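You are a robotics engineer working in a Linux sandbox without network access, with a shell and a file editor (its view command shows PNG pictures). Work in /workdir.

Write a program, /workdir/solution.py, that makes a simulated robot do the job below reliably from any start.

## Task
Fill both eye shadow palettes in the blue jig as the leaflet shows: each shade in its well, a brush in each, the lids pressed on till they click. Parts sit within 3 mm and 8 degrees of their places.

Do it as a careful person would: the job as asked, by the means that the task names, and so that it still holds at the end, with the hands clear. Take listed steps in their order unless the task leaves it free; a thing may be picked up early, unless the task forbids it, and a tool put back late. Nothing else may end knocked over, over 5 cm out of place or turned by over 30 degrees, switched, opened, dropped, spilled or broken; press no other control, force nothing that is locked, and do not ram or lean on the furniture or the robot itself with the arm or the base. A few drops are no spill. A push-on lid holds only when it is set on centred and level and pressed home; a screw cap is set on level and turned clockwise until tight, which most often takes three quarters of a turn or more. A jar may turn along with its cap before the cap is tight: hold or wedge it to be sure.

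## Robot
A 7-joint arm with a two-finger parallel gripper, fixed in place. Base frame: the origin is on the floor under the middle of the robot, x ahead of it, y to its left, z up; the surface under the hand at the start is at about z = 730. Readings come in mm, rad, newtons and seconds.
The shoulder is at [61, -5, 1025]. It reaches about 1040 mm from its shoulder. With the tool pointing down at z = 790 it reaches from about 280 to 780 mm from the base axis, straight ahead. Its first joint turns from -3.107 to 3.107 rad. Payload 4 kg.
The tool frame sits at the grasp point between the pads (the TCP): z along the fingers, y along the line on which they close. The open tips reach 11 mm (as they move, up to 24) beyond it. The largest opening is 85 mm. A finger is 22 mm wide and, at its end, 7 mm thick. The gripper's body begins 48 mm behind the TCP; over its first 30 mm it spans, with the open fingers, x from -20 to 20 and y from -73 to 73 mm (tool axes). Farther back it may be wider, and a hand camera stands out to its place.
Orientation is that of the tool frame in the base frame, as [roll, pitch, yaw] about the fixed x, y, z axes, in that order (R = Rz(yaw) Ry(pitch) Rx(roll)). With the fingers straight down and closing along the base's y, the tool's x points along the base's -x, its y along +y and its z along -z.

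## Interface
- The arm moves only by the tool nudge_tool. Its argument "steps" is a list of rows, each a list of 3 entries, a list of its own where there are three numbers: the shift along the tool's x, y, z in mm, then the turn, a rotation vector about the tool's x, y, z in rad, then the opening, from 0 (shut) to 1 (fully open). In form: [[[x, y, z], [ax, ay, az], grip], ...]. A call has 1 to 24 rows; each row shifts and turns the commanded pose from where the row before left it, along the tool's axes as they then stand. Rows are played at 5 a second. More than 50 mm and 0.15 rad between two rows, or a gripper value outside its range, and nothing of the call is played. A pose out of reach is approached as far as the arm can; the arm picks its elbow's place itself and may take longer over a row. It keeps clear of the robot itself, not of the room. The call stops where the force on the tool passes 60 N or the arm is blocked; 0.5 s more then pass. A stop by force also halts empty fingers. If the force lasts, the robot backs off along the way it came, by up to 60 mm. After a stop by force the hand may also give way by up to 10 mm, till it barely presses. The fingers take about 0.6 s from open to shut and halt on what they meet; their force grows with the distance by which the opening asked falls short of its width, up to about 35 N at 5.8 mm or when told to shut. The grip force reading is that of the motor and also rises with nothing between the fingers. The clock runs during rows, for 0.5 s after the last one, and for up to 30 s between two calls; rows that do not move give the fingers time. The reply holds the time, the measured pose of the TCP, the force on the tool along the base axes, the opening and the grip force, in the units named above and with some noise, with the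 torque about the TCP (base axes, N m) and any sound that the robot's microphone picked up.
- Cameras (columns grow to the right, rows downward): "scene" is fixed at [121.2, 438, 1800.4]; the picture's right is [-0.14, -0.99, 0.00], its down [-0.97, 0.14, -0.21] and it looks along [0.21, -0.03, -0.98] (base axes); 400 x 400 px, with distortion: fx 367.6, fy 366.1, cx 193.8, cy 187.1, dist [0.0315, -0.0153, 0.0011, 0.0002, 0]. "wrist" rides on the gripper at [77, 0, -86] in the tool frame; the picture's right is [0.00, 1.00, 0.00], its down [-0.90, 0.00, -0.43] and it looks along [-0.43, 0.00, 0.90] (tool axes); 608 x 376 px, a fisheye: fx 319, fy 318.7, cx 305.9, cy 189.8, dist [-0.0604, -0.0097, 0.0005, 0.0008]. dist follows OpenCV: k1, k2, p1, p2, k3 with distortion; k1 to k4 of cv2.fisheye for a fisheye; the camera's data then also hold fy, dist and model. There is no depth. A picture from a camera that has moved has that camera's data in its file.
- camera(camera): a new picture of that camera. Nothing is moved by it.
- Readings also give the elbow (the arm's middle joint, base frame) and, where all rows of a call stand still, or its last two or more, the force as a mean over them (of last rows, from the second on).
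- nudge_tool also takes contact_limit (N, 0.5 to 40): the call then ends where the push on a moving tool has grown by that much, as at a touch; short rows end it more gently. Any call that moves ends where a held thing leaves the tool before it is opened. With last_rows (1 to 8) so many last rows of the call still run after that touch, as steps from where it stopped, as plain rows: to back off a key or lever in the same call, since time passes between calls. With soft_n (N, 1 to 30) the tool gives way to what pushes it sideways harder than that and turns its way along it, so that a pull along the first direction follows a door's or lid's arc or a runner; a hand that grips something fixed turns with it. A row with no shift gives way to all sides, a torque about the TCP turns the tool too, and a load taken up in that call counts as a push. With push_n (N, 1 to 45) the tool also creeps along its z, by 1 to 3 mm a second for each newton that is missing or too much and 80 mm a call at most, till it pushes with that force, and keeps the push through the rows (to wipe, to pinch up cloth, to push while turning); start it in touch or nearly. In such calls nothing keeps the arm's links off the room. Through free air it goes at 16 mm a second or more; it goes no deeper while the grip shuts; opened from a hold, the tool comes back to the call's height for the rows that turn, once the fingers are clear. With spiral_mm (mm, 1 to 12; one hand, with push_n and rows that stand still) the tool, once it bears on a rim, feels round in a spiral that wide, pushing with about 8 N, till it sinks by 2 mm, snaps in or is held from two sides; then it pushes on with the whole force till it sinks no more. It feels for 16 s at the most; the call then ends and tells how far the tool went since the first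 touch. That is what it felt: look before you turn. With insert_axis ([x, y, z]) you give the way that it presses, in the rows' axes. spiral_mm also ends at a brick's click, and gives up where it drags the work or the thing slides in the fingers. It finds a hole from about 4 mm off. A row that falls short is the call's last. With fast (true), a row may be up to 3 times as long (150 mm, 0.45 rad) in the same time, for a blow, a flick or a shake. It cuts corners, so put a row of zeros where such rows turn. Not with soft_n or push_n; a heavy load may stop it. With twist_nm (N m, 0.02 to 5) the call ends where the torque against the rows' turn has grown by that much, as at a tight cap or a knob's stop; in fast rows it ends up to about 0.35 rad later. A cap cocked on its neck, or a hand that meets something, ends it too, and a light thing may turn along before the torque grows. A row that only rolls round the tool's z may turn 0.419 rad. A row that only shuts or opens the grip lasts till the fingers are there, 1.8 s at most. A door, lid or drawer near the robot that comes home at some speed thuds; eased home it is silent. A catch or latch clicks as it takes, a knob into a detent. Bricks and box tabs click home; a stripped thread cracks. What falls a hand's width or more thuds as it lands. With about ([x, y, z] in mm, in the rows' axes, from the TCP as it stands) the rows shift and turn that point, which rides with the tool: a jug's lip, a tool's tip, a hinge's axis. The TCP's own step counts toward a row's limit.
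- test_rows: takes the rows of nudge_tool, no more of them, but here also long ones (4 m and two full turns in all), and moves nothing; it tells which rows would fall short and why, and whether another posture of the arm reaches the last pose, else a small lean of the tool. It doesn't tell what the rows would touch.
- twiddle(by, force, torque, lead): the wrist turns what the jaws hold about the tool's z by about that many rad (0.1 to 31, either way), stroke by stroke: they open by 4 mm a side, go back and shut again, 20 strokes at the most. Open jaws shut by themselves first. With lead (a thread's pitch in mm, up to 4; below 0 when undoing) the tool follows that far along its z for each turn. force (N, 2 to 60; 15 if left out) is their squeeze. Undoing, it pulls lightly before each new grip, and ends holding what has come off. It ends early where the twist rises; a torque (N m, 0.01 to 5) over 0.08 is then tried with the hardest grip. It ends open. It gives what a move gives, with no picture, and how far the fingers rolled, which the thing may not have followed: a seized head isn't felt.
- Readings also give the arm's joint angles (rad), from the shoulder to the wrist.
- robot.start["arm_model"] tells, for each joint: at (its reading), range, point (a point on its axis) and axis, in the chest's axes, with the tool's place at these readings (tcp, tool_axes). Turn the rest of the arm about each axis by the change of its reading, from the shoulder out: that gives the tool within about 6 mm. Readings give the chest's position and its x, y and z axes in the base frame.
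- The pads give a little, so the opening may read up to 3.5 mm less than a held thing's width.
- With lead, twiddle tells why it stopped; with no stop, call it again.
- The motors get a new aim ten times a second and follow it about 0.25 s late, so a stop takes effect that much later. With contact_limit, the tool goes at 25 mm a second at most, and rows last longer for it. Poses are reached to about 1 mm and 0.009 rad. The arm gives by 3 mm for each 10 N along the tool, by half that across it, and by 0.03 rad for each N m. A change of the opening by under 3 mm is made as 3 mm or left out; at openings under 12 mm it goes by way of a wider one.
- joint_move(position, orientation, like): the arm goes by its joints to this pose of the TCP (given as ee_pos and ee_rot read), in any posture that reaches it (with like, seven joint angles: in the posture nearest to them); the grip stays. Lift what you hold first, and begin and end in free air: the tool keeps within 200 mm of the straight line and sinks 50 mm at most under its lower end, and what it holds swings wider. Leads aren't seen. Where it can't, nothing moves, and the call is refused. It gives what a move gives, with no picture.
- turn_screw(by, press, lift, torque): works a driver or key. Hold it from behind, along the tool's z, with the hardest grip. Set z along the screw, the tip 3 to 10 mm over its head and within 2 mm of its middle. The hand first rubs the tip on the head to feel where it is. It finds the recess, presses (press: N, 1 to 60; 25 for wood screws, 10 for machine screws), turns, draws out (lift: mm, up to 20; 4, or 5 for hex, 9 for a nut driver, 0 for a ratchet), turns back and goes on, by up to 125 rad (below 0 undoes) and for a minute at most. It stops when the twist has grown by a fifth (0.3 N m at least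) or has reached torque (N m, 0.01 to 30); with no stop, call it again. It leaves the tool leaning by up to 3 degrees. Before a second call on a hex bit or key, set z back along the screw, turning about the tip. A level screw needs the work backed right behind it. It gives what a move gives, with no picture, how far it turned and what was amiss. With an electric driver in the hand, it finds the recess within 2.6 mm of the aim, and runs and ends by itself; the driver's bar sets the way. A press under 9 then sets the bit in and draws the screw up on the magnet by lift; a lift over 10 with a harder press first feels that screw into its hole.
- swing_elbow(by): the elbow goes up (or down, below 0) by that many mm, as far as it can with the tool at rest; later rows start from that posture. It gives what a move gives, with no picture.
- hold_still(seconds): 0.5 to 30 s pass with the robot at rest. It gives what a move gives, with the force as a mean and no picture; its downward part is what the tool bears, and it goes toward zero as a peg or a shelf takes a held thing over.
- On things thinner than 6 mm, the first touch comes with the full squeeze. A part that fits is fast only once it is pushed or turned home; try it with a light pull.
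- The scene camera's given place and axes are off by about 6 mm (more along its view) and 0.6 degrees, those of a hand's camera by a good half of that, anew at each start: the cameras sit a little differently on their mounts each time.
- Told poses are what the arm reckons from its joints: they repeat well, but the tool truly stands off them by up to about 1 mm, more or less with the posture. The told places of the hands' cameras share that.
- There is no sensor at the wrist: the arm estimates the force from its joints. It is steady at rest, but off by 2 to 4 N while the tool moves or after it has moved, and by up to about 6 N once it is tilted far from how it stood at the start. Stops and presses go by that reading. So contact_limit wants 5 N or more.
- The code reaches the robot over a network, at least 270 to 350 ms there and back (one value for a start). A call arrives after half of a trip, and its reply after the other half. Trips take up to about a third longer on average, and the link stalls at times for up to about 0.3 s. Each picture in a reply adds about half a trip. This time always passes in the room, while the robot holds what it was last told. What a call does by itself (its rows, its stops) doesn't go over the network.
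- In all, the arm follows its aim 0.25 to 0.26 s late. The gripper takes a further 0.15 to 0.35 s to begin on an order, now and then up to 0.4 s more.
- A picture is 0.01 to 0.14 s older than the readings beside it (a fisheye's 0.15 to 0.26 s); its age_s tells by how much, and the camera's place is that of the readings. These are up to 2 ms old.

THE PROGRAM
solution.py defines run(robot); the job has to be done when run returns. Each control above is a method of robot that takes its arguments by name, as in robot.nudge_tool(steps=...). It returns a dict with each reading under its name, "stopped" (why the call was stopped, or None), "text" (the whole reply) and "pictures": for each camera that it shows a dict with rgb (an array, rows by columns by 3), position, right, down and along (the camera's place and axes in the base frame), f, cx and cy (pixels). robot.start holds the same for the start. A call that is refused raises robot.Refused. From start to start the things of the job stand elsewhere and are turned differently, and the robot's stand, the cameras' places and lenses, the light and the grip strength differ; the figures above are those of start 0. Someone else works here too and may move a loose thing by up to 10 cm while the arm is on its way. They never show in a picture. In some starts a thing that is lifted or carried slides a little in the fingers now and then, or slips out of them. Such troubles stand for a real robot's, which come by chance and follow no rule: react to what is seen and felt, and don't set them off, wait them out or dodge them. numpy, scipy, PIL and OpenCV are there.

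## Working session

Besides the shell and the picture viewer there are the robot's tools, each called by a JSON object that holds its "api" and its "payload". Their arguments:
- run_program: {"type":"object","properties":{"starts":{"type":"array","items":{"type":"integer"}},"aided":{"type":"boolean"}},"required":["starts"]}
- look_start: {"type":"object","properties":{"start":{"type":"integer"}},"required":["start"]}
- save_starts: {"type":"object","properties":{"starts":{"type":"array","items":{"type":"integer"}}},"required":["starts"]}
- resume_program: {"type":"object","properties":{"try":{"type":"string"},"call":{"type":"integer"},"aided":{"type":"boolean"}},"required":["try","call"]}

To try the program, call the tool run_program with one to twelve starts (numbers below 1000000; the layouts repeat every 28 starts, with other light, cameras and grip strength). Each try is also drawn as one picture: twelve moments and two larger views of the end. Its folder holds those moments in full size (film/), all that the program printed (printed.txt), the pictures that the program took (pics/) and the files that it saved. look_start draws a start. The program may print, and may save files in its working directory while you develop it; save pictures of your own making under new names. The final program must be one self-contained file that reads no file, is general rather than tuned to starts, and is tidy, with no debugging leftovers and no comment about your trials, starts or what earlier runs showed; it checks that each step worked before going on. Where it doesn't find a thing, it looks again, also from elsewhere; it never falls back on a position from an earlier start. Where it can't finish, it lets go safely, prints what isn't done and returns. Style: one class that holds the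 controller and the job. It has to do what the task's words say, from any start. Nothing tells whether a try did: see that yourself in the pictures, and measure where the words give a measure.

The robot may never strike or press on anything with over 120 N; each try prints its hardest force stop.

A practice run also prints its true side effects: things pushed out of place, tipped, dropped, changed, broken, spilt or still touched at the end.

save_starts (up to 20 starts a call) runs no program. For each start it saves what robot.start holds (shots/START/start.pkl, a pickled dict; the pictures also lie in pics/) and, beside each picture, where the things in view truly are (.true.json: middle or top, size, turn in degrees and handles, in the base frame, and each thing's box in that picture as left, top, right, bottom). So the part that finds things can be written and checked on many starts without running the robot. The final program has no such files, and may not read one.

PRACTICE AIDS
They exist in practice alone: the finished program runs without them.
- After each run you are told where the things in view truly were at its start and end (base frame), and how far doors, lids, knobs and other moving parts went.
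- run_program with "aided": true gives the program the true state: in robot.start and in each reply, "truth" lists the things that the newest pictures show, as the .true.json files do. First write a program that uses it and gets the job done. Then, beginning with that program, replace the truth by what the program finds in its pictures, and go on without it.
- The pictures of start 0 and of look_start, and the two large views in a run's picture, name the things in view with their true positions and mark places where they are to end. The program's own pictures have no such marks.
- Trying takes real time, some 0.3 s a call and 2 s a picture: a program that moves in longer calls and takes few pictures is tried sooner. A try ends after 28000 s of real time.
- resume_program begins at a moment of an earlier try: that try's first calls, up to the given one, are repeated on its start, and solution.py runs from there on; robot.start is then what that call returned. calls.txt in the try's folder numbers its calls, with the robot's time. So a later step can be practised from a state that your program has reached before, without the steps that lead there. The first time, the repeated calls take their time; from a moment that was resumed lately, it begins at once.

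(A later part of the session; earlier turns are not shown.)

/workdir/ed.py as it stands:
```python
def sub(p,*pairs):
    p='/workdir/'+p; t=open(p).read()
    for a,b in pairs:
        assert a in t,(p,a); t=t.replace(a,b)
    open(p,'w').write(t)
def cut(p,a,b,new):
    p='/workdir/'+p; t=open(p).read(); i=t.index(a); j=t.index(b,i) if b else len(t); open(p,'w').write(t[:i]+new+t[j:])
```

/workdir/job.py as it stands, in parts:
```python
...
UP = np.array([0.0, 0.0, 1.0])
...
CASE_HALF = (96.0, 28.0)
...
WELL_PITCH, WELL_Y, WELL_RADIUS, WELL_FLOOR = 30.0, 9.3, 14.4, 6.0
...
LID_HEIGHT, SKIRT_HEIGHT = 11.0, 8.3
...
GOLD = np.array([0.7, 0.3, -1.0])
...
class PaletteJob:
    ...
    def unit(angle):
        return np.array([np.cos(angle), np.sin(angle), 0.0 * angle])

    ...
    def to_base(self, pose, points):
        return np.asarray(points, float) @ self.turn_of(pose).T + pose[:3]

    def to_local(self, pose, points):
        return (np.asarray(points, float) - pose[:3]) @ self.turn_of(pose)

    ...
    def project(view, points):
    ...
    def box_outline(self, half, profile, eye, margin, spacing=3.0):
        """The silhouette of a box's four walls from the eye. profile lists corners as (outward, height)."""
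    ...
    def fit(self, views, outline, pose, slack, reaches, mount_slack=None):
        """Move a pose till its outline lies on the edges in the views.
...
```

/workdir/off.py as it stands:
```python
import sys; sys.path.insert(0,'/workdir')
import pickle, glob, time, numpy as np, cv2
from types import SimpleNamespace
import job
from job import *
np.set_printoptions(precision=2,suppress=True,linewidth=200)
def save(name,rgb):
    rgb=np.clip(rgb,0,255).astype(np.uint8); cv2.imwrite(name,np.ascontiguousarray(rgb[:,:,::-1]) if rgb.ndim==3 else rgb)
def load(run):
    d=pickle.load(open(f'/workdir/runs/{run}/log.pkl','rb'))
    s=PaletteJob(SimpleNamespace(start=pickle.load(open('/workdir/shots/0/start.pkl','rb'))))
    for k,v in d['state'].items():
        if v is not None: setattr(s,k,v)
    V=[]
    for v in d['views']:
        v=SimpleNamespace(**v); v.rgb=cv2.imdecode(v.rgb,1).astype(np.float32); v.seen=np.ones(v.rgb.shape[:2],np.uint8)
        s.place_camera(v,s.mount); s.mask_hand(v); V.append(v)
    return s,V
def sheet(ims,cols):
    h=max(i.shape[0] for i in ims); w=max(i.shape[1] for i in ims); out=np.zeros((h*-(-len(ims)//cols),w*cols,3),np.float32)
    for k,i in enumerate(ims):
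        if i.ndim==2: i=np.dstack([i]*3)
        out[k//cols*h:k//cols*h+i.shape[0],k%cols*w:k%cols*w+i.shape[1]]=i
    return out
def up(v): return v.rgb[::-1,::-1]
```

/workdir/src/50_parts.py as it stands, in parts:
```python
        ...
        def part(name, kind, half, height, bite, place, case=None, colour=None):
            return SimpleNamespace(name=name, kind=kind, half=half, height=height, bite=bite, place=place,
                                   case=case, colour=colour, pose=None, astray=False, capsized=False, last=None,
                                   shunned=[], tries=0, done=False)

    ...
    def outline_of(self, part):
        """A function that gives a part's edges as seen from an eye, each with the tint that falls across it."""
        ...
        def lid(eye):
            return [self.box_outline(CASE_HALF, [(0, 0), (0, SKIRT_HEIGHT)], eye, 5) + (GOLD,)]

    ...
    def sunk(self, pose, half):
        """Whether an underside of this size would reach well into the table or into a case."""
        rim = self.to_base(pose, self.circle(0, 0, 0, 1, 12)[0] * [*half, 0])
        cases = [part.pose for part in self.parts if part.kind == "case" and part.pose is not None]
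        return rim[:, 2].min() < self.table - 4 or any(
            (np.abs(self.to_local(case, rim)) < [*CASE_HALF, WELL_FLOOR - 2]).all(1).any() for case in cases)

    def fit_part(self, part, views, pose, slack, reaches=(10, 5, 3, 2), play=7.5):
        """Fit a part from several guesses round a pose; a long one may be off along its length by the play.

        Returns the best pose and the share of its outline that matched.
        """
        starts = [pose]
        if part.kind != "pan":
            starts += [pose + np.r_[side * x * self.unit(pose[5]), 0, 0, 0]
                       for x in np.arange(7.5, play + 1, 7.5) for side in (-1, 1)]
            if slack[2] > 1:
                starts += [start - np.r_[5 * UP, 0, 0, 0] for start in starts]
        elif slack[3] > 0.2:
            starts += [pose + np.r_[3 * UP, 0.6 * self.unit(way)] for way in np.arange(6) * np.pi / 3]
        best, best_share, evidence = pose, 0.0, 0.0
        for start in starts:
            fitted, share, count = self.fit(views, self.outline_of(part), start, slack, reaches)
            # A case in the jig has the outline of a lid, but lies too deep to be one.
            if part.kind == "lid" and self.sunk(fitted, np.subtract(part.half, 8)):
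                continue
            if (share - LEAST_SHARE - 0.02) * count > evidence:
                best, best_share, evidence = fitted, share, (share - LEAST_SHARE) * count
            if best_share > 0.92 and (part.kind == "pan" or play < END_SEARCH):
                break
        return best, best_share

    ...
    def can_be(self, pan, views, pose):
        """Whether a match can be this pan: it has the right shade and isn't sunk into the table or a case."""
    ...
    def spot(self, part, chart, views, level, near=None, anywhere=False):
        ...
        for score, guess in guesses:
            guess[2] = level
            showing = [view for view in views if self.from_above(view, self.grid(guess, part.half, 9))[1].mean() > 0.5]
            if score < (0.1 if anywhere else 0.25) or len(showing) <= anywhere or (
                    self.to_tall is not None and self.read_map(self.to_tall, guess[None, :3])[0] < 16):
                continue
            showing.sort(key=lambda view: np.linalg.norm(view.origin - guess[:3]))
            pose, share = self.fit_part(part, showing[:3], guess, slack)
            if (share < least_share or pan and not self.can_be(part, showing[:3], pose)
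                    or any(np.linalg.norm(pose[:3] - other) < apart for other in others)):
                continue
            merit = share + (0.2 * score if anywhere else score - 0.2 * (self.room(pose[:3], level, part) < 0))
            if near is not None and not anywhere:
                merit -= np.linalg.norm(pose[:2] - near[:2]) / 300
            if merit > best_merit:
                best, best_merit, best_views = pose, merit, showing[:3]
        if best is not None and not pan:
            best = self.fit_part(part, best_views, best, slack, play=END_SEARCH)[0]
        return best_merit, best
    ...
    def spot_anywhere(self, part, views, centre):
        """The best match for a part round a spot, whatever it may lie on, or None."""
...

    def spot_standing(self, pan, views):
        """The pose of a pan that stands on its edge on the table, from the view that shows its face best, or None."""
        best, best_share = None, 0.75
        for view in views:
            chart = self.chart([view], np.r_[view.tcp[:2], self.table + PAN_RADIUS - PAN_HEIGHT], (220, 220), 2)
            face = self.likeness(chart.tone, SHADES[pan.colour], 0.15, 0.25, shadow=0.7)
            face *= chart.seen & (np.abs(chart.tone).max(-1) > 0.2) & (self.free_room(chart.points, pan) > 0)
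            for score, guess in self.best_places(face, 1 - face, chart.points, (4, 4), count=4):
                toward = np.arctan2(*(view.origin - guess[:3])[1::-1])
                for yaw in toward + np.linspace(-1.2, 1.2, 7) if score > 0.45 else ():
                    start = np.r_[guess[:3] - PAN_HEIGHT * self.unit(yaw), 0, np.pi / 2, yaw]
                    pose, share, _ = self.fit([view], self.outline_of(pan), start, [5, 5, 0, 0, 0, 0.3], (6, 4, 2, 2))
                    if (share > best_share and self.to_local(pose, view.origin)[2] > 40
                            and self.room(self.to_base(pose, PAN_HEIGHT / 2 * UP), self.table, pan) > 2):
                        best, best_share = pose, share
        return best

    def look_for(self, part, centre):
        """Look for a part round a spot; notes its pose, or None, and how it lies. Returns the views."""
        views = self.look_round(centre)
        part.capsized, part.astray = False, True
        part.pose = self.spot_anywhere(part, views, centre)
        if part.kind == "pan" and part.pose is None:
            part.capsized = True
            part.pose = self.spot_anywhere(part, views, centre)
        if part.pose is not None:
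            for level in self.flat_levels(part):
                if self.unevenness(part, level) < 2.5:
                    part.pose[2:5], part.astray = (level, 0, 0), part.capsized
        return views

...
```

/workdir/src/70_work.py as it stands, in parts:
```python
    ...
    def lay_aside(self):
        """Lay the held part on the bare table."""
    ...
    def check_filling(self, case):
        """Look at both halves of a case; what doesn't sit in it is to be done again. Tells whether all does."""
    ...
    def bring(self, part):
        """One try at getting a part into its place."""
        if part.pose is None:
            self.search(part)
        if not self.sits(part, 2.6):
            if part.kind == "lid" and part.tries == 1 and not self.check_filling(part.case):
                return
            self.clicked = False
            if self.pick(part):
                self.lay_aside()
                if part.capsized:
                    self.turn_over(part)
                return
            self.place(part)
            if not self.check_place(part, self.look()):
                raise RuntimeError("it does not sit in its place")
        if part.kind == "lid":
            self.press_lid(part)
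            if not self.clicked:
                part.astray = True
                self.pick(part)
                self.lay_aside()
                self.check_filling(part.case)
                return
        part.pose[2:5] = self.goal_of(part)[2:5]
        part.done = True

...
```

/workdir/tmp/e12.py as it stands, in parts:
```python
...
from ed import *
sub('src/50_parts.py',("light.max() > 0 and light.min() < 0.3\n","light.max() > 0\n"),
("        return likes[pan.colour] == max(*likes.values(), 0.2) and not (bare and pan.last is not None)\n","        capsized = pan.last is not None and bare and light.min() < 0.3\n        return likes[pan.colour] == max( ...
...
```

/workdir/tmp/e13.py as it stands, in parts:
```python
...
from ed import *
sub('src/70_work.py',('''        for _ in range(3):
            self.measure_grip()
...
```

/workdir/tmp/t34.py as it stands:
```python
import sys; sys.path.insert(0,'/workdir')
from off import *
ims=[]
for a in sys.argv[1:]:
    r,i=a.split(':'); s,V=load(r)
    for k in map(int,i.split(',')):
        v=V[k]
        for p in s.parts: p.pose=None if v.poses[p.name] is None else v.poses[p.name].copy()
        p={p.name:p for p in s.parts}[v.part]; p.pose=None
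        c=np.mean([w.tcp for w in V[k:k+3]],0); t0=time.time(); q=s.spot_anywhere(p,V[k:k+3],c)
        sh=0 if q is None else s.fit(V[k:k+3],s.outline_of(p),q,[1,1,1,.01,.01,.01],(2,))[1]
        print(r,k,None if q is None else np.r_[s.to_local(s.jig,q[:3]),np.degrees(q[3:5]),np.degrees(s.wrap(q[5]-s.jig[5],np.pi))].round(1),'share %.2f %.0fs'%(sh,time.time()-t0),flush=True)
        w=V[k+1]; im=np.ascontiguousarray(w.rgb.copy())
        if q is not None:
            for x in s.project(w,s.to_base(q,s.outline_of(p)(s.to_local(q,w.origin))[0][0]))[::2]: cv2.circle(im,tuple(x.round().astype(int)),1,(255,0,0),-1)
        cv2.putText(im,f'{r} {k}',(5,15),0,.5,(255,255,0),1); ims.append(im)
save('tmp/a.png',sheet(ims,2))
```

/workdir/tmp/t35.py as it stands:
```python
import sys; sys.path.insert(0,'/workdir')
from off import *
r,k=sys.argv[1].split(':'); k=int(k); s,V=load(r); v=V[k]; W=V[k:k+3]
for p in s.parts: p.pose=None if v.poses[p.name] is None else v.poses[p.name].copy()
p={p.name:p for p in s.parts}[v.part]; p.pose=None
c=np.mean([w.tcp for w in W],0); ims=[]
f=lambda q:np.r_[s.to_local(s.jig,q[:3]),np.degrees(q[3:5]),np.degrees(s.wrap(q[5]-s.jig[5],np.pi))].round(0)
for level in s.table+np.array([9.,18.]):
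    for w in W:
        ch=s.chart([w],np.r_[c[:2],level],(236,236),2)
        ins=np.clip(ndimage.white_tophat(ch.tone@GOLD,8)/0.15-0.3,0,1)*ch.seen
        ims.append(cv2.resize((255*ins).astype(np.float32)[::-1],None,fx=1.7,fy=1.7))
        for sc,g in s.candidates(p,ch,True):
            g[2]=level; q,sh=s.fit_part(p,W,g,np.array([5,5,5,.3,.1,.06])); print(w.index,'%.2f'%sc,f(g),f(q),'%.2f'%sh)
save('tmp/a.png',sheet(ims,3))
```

View /workdir/tmp/a.png

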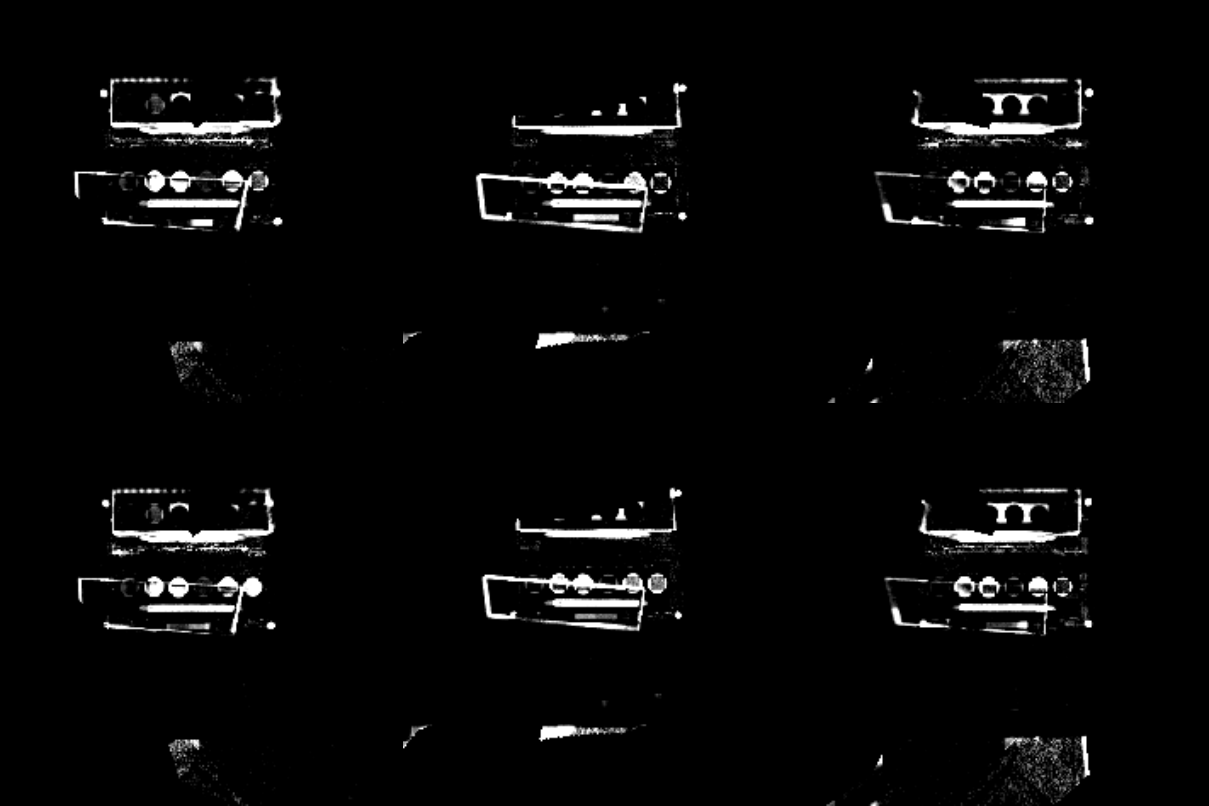

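```bash
cd /workdir && python3 - <<'E'
from ed import *
sub('src/50_parts.py',
("""            if slack[2] > 1:
                starts += [start - np.r_[5 * UP, 0, 0, 0] for start in starts]
""","""            if slack[3] > 0.2:
                starts += [pose + np.r_[y * self.unit(pose[5] + np.pi / 2), roll, 0, 0]
                           for y in (0, -7, 7) for roll in (-0.35, 0.35)]
            if slack[2] > 1:
                starts += [start - np.r_[5 * UP, 0, 0, 0] for start in starts]
"""))
E
./build.sh; python3 tmp/t35.py 028_start52:164; python3 tmp/t34.py 028_start52:133,164,167,173 028_start21:147,178
```

```text
164 0.23 [ 2. 59.  9.  0.  0.  0.] [ 1. 50. -2. -0. -0. -0.] 0.58
164 0.13 [-44.   3.   9.   0.   0.  -2.] [-44.   3.   9.   0.   0.  -2.] 0.00
164 0.08 [ 42. -87.   9.   0.   0.   0.] [ 42. -87.   9.   0.   0.   0.] 0.00
165 0.24 [-40. -59.   9.   0.   0.  -2.] [-40. -59.   9.   0.   0.  -2.] 0.00
165 0.19 [-44.  -3.   9.   0.   0.   0.] [-44.  -3.   9.   0.   0.   0.] 0.00
165 0.12 [ 2. 57.  9.  0.  0.  0.] [ 1. 50. -2. -0. -0. -0.] 0.58
166 0.23 [-2. 57.  9.  0.  0.  0.] [ 2. 50. -2.  1. -0. -0.] 0.56
166 0.13 [-36. -89.   9.   0.   0.   0.] [-36. -89.   9.   0.   0.   0.] 0.00
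166 0.10 [-44.   1.   9.   0.   0.  -2.] [-44.   1.   9.   0.   0.  -2.] 0.00
164 0.15 [-6. 51. 18.  0.  0.  0.] [ 1. 50. 19. -0. -0. -0.] 0.53
164 0.14 [-34.  -3.  18.   0.   0.  -2.] [-34.  -3.  18.   0.   0.  -2.] 0.00
164 0.09 [ -4. -89.  18.   0.   0.   0.] [ -4. -89.  18.   0.   0.   0.] 0.00
165 0.26 [-46.  -1.  18.   0.   0.  -2.] [-46.  -1.  18.   0.   0.  -2.] 0.00
165 0.11 [-32. -55.  18.   0.   0.   0.] [-32. -55.  18.   0.   0.   0.] 0.00
165 0.09 [60.  1. 18.  0.  0.  3.] [60.  1. 18.  0.  0.  3.] 0.00
166 0.15 [ 8. 51. 18.  0.  0. -2.] [ 0. 57. 11.  3.  0. -0.] 0.51
166 0.12 [-42.  -3.  18.   0.   0.  -2.] [-42.  -3.  18.   0.   0.  -2.] 0.00
166 0.12 [-24. -89.  18.   0.   0.   0.] [-24. -89.  18.   0.   0.   0.] 0.00
028_start52 133 [  2.9  66.3  16.1 -17.4   1.5   2.7] share 0.67 13s
028_start52 164 [ 0.7 38.6 13.8 -7.4 -0.5 -0.6] share 0.57 24s
028_start52 167 [ 1.8 48.9 -1.5 -0.6 -1.4 -1.2] share 0.59 31s
028_start52 173 [ 1.9 49.4 -1.8 -0.5 -0.4 -0.4] share 0.55 36s
028_start21 147 [-90.6  24.8  15.7 -11.8   1.   -9.2] share 0.80 21s
028_start21 178 [-59.9  86.7   4.  -22.6   0.2   5.8] share 0.75 26s
```

View /workdir/tmp/a.png

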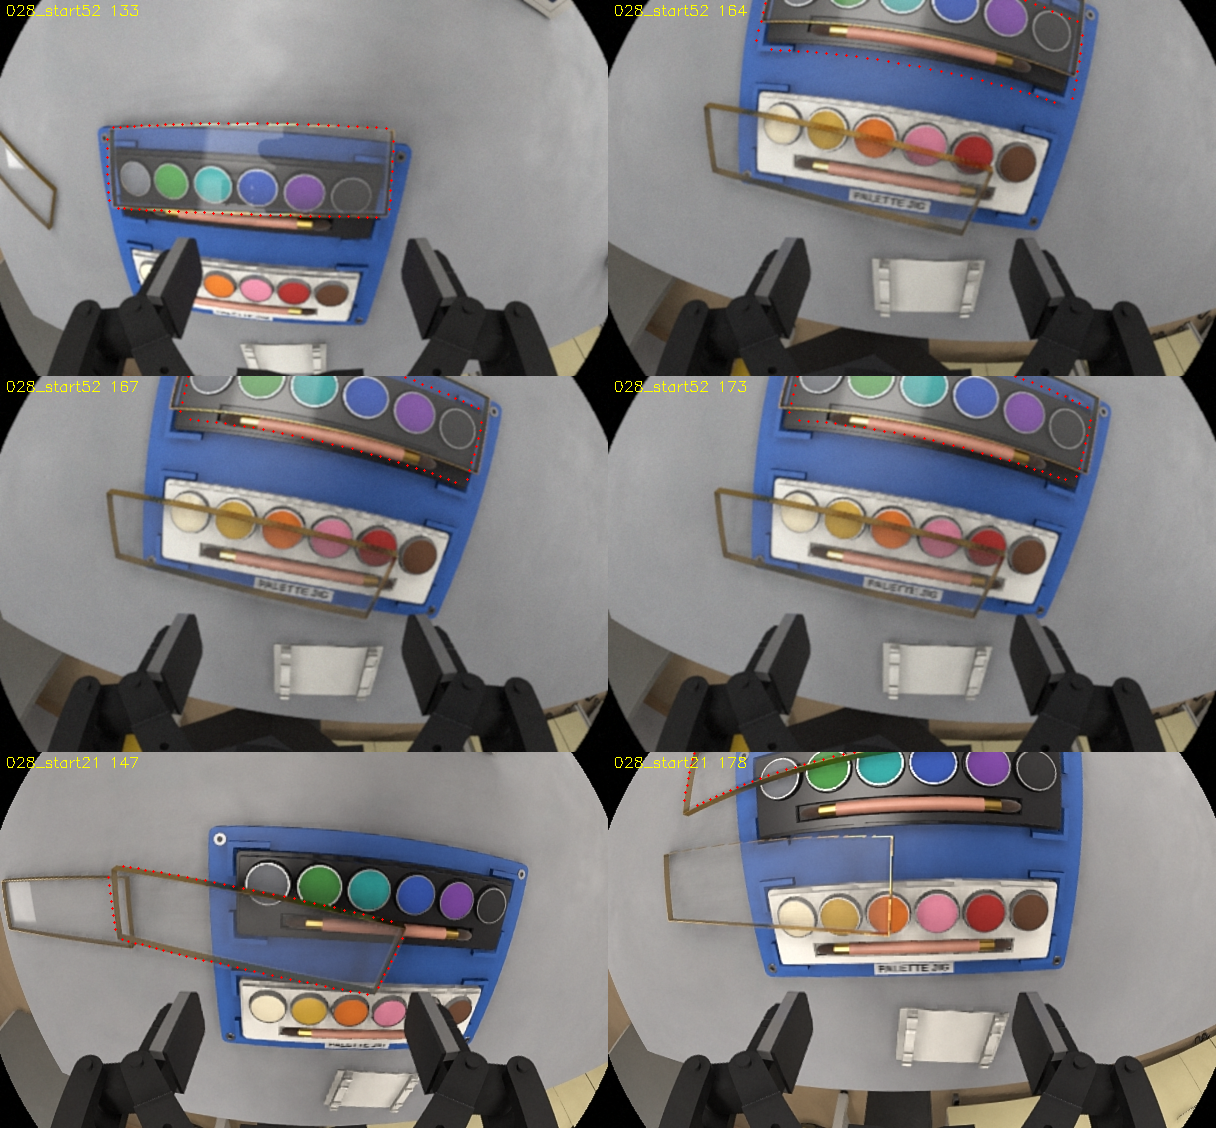

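```bash
cd /workdir && cat > tmp/t36.py <<'E'
import sys; sys.path.insert(0,'/workdir')
from off import *
s,V=load('028_start52'); s2,V2=load('028_start21'); ims=[]
for v in (V[133],V[164],V[166],V2[176]):
    g=cv2.GaussianBlur(np.log(np.maximum(v.rgb,0)+20)@GOLD,(0,0),0.8).astype(np.float32)
    r=cv2.morphologyEx(g,cv2.MORPH_TOPHAT,cv2.getStructuringElement(cv2.MORPH_ELLIPSE,(13,13)))
    ims+= [v.rgb, 255*np.clip(r/0.15-0.3,0,1)*v.seen]
save('tmp/a.png',sheet(ims,2))
E
python3 tmp/t36.py
```

```text
(no output)
```

View /workdir/tmp/a.png

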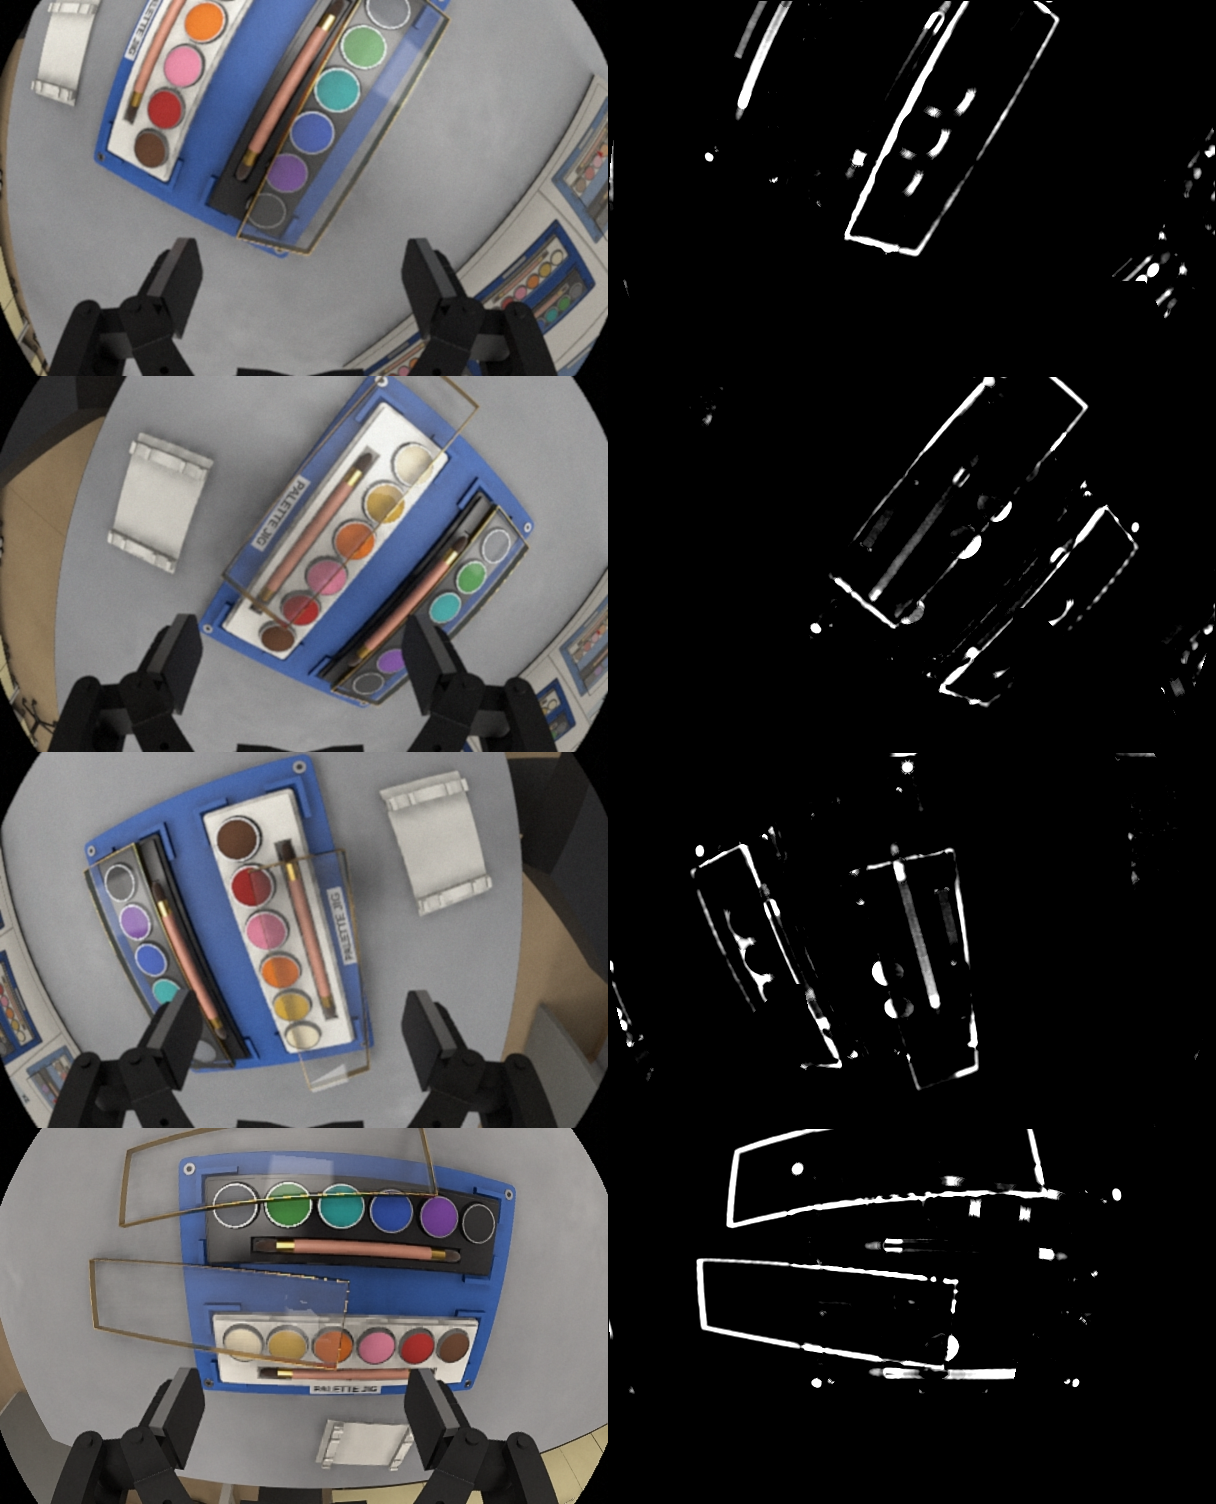

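```bash
cd /workdir && for r in 028_start52 028_start10 028_start21; do ./st.py $r 2>/dev/null | awk '/^lid/{f=1} !f' | sed -e 's/ m[0-9]*([^)]*)//g' -e 's/!FAIL test drop//' -e 's/!true \[[-0-9,]*\]//g' | cut -c1-190; done
python3 - <<'E'
from ed import *
sub('src/50_parts.py',
("""            if slack[3] > 0.2:
                starts += [pose + np.r_[y * self.unit(pose[5] + np.pi / 2), roll, 0, 0]
                           for y in (0, -7, 7) for roll in (-0.35, 0.35)]
""",""),
("""            # A case in the jig has the outline of a lid, but lies too deep to be one.
            if part.kind == "lid" and self.sunk(fitted, np.subtract(part.half, 8)):
                continue
""",""),
("""            (np.abs(self.to_local(case, rim)) < [*CASE_HALF, WELL_FLOOR - 2]).all(1).any() for case in cases)
""","""            ((np.abs(local[:, :2]) < CASE_HALF).all(1) & (local[:, 2] < WELL_FLOOR - 2)).any()
            for local in (self.to_local(case, rim) for case in cases))
"""),
("""            if (share < least_share or pan and not self.can_be(part, showing[:3], pose)
""","""            if (share < least_share or pan and not self.can_be(part, showing[:3], pose)
                    or part.kind == "lid" and self.sunk(pose, np.subtract(part.half, 8))
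"""),
("""    def spot_standing(self""","""    def gold_ridges(self, view, skirt, lid):
        \"\"\"A map of the thin gold lines in a view, from 0 to 1, without those of the other lid.\"\"\"
        gold = cv2.GaussianBlur(np.log(np.maximum(view.rgb, 0) + 20) @ GOLD, (0, 0), 0.8).astype(np.float32)
        ridges = cv2.morphologyEx(gold, cv2.MORPH_TOPHAT, cv2.getStructuringElement(cv2.MORPH_ELLIPSE, (13, 13)))
        for other in self.parts:
            if other is not lid and other.kind == "lid" and other.pose is not None:
                pixels = self.project(view, self.to_base(other.pose, skirt))
                cv2.polylines(ridges, [pixels.round().astype(np.int32)], True, 0, 15)
        return np.clip(ridges / 0.12 - 0.3, 0, 1) * view.seen

    def spot_lid(self, lid, views, centre):
        \"\"\"The pose of a lid round a spot, or None. On other things a clear lid shows only by its gold skirt.

        The best of many random poses each climb toward a better match, in ever sharper maps.
        \"\"\"
        skirt = self.box_outline(CASE_HALF, [(-0.6, SKIRT_HEIGHT / 2)], 100 * UP, 4, spacing=8)[0]
        ridges = [self.gold_ridges(view, skirt, lid) for view in views]

        def match(trials, blur):
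            turns = Rotation.from_euler("xyz", trials[:, 3:]).as_matrix()
            points = trials[:, None, :3] + skirt @ turns.transpose(0, 2, 1)
            total = 0.0
            for view, ridge in zip(views, ridges):
                lines = np.where(view.seen, np.tanh(1.5 * blur * cv2.GaussianBlur(ridge, (0, 0), blur)), 0.35)
                total += cv2.remap(lines, self.project(view, points).astype(np.float32), None, cv2.INTER_LINEAR,
                                   borderValue=0.35).mean(1)
            return total / len(views)

        random = np.random.default_rng(0)
        poses = random.uniform([-140, -140, 0, -0.45, -0.1, 0], [140, 140, 22, 0.45, 0.1, np.pi], (30000, 6))
        poses[:, :3] += [*centre[:2], self.table]
        poses = poses[np.argsort(match(poses, 8))[-150:]]
        for blur in np.geomspace(8, 0.7, 16):
            trials = poses + random.normal(0, 0.5 * blur, (40, *poses.shape)) * [1, 1, 0.7, 0.03, 0.005, 0.008]
            trials[1:9, :, :2] += random.normal(0, 4 * blur, (8, len(poses), 1)) * self.unit(poses[:, 5]).T[:, :2]
            trials[0] = poses
            scores = match(trials.reshape(-1, 6), blur).reshape(trials.shape[:2])
            poses = trials[scores.argmax(0), np.arange(len(poses))]
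        self.dbg = scores.max(0), poses
        return poses[scores.max(0).argmax()] if scores.max() > 0.5 else None

    def spot_standing(self"""),
("part.pose = self.spot_anywhere(part, views, centre)\n        if part.kind == \"pan\" and part.pose is None:","part.pose = (self.spot_lid if part.kind == \"lid\" else self.spot_anywhere)(part, views, centre)\n        if part.kind == \"pan\" and part.pose is None:"))
t=open('tmp/t34.py').read().replace('s.spot_anywhere(','s.spot_lid(').replace("print(r,k,None","sc,ps=s.dbg; b=ps[sc.argmax()]; same=np.linalg.norm((ps-b)[:,:3],axis=1)<6; print('score %.2f n %d next %.2f'%(sc.max(),same.sum(),sc[np.linalg.norm((ps-b)[:,:2],axis=1)>40].max(initial=0)),r,k,None")
open('tmp/t34.py','w').write(t)
E
./build.sh; python3 tmp/t34.py 028_start52:133,157,164,173 028_start21:147,150,175,178
```

```text
== 028_start52
blackC       !DROP [-77.0,66.0] 
blackC       !look_for 14 [335,492,740,1,2,313] astray  tilt 3 err [0,0,0] l0.00R T9.6
blackC       T3.5 b20(0.0,0.2,0.0 t0,0 s0.77)
whiteC       !DROP [-78.0,-56.0] 
whiteC       !look_for 23 [241,418,742,-2,2,309] astray  tilt 3 err [0,0,1] !look_for 26 [240,418,741,-3,2,309] astray  tilt 3 err [0,0,0] l0.00R T10.1
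whiteC       T3.5 b32(-0.1,0.4,0.0 t0,0 s0.79)
green        !DROP [-41.0,-1.0] 
green        !look_for 37 [295,434,741,-25,0,-45] astray  tilt 25 err [0,0,0] l0.00R T3.2 T7.5
blue         T-0.4 !FAIL a move was stopped (stopped in row 6: the held thing left t
blue         !look_for 47 [425,208,731,0,0,-45]  tilt 0 err [0,0,1] T4.2 b52(0.4,0.8,0.0 t0,0 s1.00)
purple       !DROP [-95.0,32.0] 
purple       !look_for 54 [290,513,736,1,-2,-45] astray  tilt 0 err [0,0,0] l0.00R T7.7
gold         !DROP [36.0,-20.0] 
gold         !look_for 67 [362,364,742,-29,-1,-45] astray  tilt 27 err [0,0,1] !look_for 70 [362,365,742,-27,0,-45] astray  tilt 27 err [0,0,1] l0.00R T8.0
red          !DROP [-104.0,7.0] 
red          !look_for 83 [202,523,731,0,0,-45] CAPS  tilt 180 err [0,0,1] l0.00R T8.0 T15.2 T4.5
red          !look_for 86 [194,490,731,0,0,-45]  tilt 0 err [0,0,1] T4.3 b91(0.1,-0.8,0.0 t-0,1 s1.00)
brush blackC !DROP [6.0,-71.0] 
brush blackC !look_for 97 [261,302,731,0,0,-35]  tilt 127 err [1,1,1] l0.00R T3.3 T3.5 !DROP [17.0,-53.0] 
brush blackC !look_for 104 [311,348,748,0,1,128] astray  tilt 34 err [0,0,2] !look_for 107 [311,348,747,0,1,127] astray  tilt 34 err [0,0,0] l0.00R T8.3
brush blackC b113(-0.0,-0.4,0.0 t0,0 s0.93)
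brush whiteC !DROP [9.0,-82.0] 
brush whiteC !look_for 116 [291,339,737,0,0,-44]  tilt 8 err [1,0,1] l0.00R T3.4 !DROP [8.0,-144.0] 
brush whiteC !look_for 122 [259,314,733,0,2,113] astray  tilt 26 err [0,0,1] l0.00R T8.9
brush whiteC b128(1.1,1.0,0.0 t0,0 s0.94)
== 028_start10
blackC       !DROP [-35.0,40.0] 
blackC       !look_for 14 [338,534,739,-1,2,310] astray  tilt 2 err [0,-1,0] !look_for 17 [338,535,739,-1,2,310] astray  tilt 2 err [0,0,0] l0.00R T9.9
blackC       T3.3 b23(1.8,-0.7,0.0 t0,0 s0.69) !FAIL it does not sit in its place
blackC       !look_for 24 [372,506,736,-1,0,-45] astray  tilt 0 err [0,0,0]
whiteC       !DROP [-55.0,-39.0] 
whiteC       !look_for 29 [261,493,741,-1,2,293] astray  tilt 3 err [0,-1,1] !look_for 32 [261,493,741,-1,2,293] astray  tilt 3 err [0,-1,1] l0.00R T9.9
whiteC       T3.8 b38(-0.2,0.8,0.0 t0,0 s0.75)
grey         !FAIL it is no longer where it was
grey         !look_for 40 None CAPS  tilt 0 err !look_for 43 [486,423,748,9,64,-45] astray  tilt 0 err [158,186,15] !look_for 46 None CAPS  tilt 0 err !SURVEY missing [] !look_for 54 [331,23
green        !DROP [-88.0,-68.0] 
green        !look_for 61 [210,465,734,16,0,-45] astray  tilt 16 err [1,0,1] !look_for 64 [209,465,734,15,1,-45] astray  tilt 16 err [1,-1,1] l0.00R T8.4
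purple       l0.16 !DROP [16.0,8.0] 
purple       !look_for 77 [362,474,744,36,1,-45] astray  tilt 35 err [0,0,1] !look_for 80 [362,474,744,37,0,-45] astray  tilt 35 err [0,0,1] l0.00R T12.2
gold         !DROP [-105.0,28.0] 
gold         !look_for 93 [246,603,731,0,0,-45] CAPS  tilt 180 err [0,-1,1] l0.00R T7.9 T14.3
gold         !look_for 96 [188,560,731,0,0,-45]  tilt 0 err [0,0,1] T4.3 b101(-0.1,-0.1,0.0 t0,1 s1.00)
red          !DROP [-101.0,64.0] 
red          !look_for 109 [307,561,750,10,-7,-45] astray  tilt 13 err [0,0,2] !look_for 112 [307,560,748,7,-6,-45] astray  tilt 13 err [0,0,0] l0.00R T7.7
brush blackC !DROP [11.0,-137.0] 
brush blackC !look_for 123 [264,379,731,0,0,132]  tilt 46 err [0,0,1] !DROP [21.0,10.0] 
brush blackC !look_for 128 [350,450,737,0,0,-42]  tilt 33 err [0,0,1] l0.00R T3.2 b136(0.1,-0.2,0.0 t0,0 s0.93)
brush whiteC !DROP [20.0,-63.0] 
brush whiteC !look_for 139 [309,416,746,0,2,133] astray  tilt 146 err [0,0,2] !look_for 142 [309,416,746,0,2,133] astray  tilt 146 err [0,0,1] l0.00R T8.8
brush whiteC !DROP [-3.0,-81.0] 
brush whiteC !look_for 147 [277,415,737,0,0,-46]  tilt 162 err [0,0,1] l0.00R T3.6 !FAIL it is not in the fingers
brush whiteC !look_for 153 [255,392,731,0,0,-45]  tilt 82 err [0,-1,1] b159(-0.4,0.2,0.0 t0,0 s0.94)
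== 028_start21
blackC       !DROP [-20.0,43.0] 
blackC       !look_for 14 [542,476,741,-1,0,309] astray  tilt 0 err [0,0,0] l0.00R T10.2
blackC       T3.5 b20(0.0,0.8,0.0 t0,0 s0.81)
whiteC       !DROP [-61.0,-65.0] 
whiteC       !look_for 23 [432,429,744,-3,-2,280] astray  tilt 3 err [1,-1,0] l0.00R T10.2
whiteC       T3.8 b29(0.0,-0.5,0.0 t0,0 s0.81)
green        !DROP [77.0,-83.0] 
green        !look_for 34 [511,297,731,0,0,-45]  tilt 0 err [0,0,1] T4.2 b39(0.6,0.2,0.0 t-0,1 s1.00)
purple       l0.24 !DROP [29.0,-14.0] 
purple       !look_for 47 [543,414,737,-4,0,-45] CAPS  tilt 180 err [0,0,1] !look_for 50 [544,415,736,0,1,-45] CAPS  tilt 180 err [0,0,0] l0.00R T7.6 T13.6 T4.7
purple       !look_for 53 [581,268,731,0,0,-45]  tilt 0 err [1,-1,1] b58(0.1,-0.1,0.0 t-0,1 s1.00)
gold         l0.24 !DROP [56.0,-7.0] 
gold         !look_for 66 [550,407,737,0,-1,-45] astray  tilt 0 err [1,0,1] l0.00R T8.3
red          !DROP [43.0,-16.0] 
red          !look_for 79 [550,401,737,-1,-1,-45] astray  tilt 0 err [0,-1,1] !look_for 82 [551,401,737,0,-1,-45] astray  tilt 0 err [1,0,1] l0.00R T8.1
brush blackC !DROP [-19.0,-35.0] 
brush blackC !look_for 93 [429,365,731,0,0,-43]  tilt 174 err [1,0,0] l0.00R T3.6 T3.5 T3.5 T3.5 !DROP [22.0,-77.0] 
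brush blackC !look_for 102 [472,364,737,0,0,-46]  tilt 9 err [0,0,0] l0.00R T3.5 !FAIL it is no longer where it was
brush blackC !look_for 107 [451,343,731,0,0,-45]  tilt 60 err [0,0,0] l0.00R T3.5 T3.6 T2.8 T3.4 b117(-0.3,-0.2,0.0 t0,0 s0.96)
brush whiteC !DROP [21.0,-80.0] 
brush whiteC !look_for 120 [448,342,731,0,0,128]  tilt 152 err [1,1,0] l0.00R T3.8 T3.6 T3.5 !DROP [-8.0,-144.0] 
brush whiteC !look_for 128 [405,340,740,0,9,140] astray  tilt 103 err [0,0,1] !look_for 131 [405,339,740,0,-9,-40] astray  tilt 103 err [0,0,1] l0.00R T11.7
brush whiteC b137(0.4,0.7,0.0 t0,0 s0.97)
score 0.55 n 83 next 0.31 028_start52 133 [ 3.  66.7 17.2 12.  -1.2  2.5] share 0.57 2s
score 0.52 n 103 next 0.19 028_start52 157 [ 0.7 57.8 15.7  3.   0.1 -0.8] share 0.56 2s
score 0.51 n 53 next 0.50 028_start52 164 [-40.3 -58.   16.  -12.    1.7  -3.8] share 0.46 1s
score 0.56 n 54 next 0.52 028_start52 173 [-43.1 -55.5  16.5 -11.9   2.5  -1.5] share 0.54 2s
score 0.57 n 98 next 0.38 028_start21 147 [-90.   24.3  17.2  -7.1   1.2  -9.2] share 0.70 2s
score 0.50 n 55 next 0.34 028_start21 150 None share 0.00 1s
score 0.69 n 46 next 0.59 028_start21 175 [-58.9  81.5   9.6  21.3   0.2   5.9] share 0.95 2s
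score 0.59 n 5 next 0.58 028_start21 178 [-58.4  70.9  -2.   50.4   0.7   4.6] share 0.42 2s
```

View /workdir/tmp/a.png

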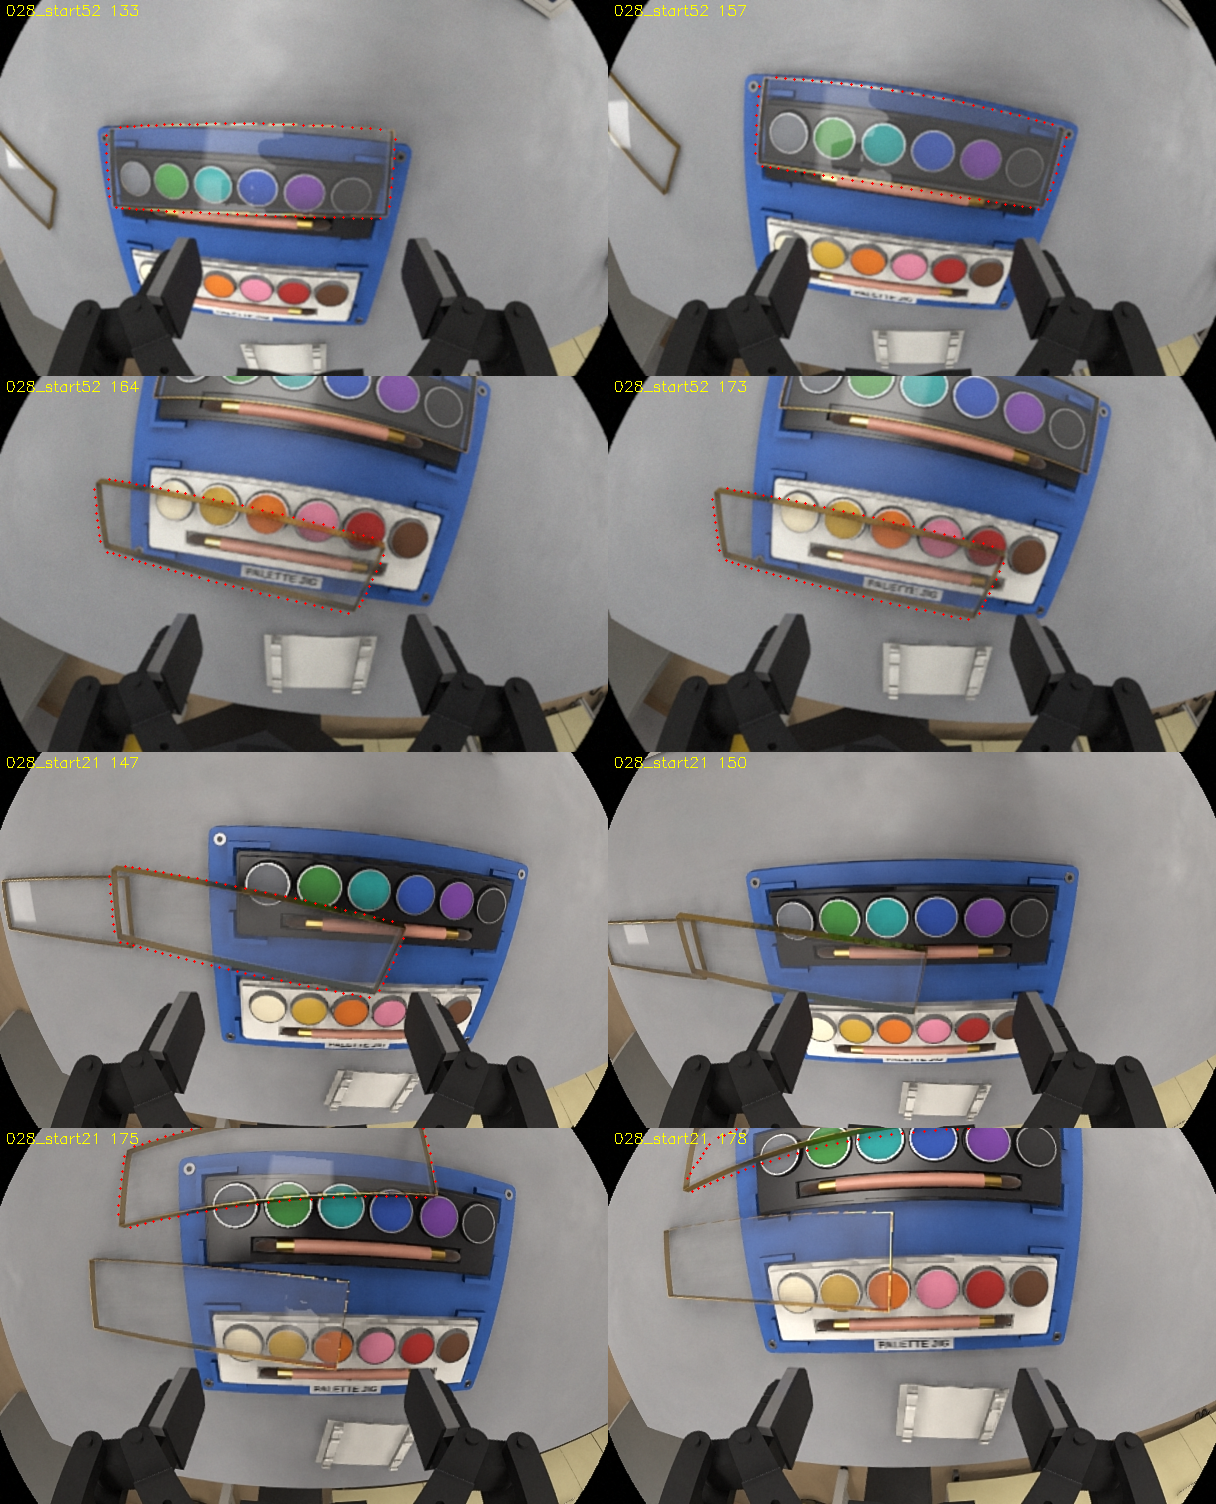

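```bash
cd /workdir && python3 - <<'E'
from ed import *
cut('src/50_parts.py','        def match(trials, blur):','    def spot_standing',
"""        def match(trials, blur):
            turns = Rotation.from_euler("xyz", trials[:, 3:]).as_matrix()
            points = trials[:, None, :3] + skirt @ turns.transpose(0, 2, 1)
            total = 0.0
            for view, ridge in zip(views, ridges):
                lines = np.where(view.seen, np.tanh(2 * blur * cv2.GaussianBlur(ridge, (0, 0), blur)), 0.25)
                total += cv2.remap(lines, self.project(view, points).astype(np.float32), None, cv2.INTER_LINEAR,
                                   borderValue=0.25).mean(1)
            return total / len(views)

        random = np.random.default_rng(0)
        middle, span = np.r_[centre[:2], self.table + 11, 0, 0, 0], np.array([140, 140, 13, 0.5, 0.15, 1.8])
        poses = middle + span * random.uniform(-1, 1, (30000, 6))
        poses = poses[np.argsort(match(poses, 8))[-150:]]
        for blur in np.geomspace(8, 0.8, 20):
            steps = random.normal(0, 0.5 * blur, (40, *poses.shape)) * [1, 1, 0.7, 0.03, 0.005, 0.008]
            steps[:8, :, :2] += random.normal(0, 4 * blur, (8, len(poses), 1)) * self.unit(poses[:, 5]).T[:, :2]
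            steps[-1] = 0
            trials = np.clip(poses + steps, middle - span, middle + span)
            scores = match(trials.reshape(-1, 6), blur).reshape(steps.shape[:2])
            poses = trials[scores.argmax(0), np.arange(len(poses))]
        self.dbg = scores.max(0), poses
        if scores.max() < 0.42:
            return None
        best = poses[scores.max(0).argmax()]
        return self.fit(views, self.outline_of(lid), best, [1, 1, 1, 0.05, 0.01, 0.01], (3, 2, 2))[0]

""")
sub('src/70_work.py',
("""            if part.kind == "lid" and part.tries == 1 and not self.check_filling(part.case):
""","""            if part.kind == "lid" and not part.astray and not self.check_filling(part.case):
"""),
("""                self.lay_aside()
                self.check_filling(part.case)
""","""                self.lay_aside()
"""))
E
./build.sh; python3 tmp/t34.py 028_start52:133,157,164,173 028_start21:147,150,175,178; for r in 028_start52 028_start21; do t=$(awk '/^BRING lid/{print last; exit} /^  mv/{last=$2}' runs/$r/trace.txt); k=$(awk '/^BRING lid/{f=1} f&&/^LOOK/{print $2; exit}' runs/$r/trace.txt); echo $r t $t view $k; grep -A2 " $t s" runs/$r/calls.txt; done
```

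```text
score 0.67 n 79 next 0.27 028_start52 133 [  2.9  66.3  16.1 -17.3   1.5   2.7] share 0.67 2s
score 0.66 n 92 next 0.23 028_start52 157 [ 0.5 58.  13.5 -7.2  0.3 -0.7] share 0.56 2s
score 0.62 n 56 next 0.58 028_start52 164 [-41.1 -57.6  15.2  17.3  -1.9  -3.9] share 0.55 2s
score 0.68 n 54 next 0.61 028_start52 173 [-43.5 -55.2  15.5  17.   -2.6  -1.7] share 0.65 2s
score 0.69 n 93 next 0.38 028_start21 147 [-90.6  24.8  15.8  11.4  -1.   -9.2] share 0.80 2s
score 0.56 n 31 next 0.33 028_start21 150 [-89.3  25.   16.6   8.2  -1.9  -9.3] share 0.71 2s
score 0.79 n 27 next 0.71 028_start21 175 [-58.4  82.3   9.  -22.4   0.    5.8] share 0.92 2s
score 0.68 n 18 next 0.61 028_start21 178 [-105.3  -10.3   14.3   -8.2   -6.8   -3.2] share 0.80 2s
028_start52 t 1499.3 view 129
785 1499.3 s nudge_tool
786 1500.7 s hold_still
787 1501.0 s camera
028_start21 t 1689.9 view 138
853 1689.9 s nudge_tool
854 1691.2 s hold_still
855 1691.6 s camera
```

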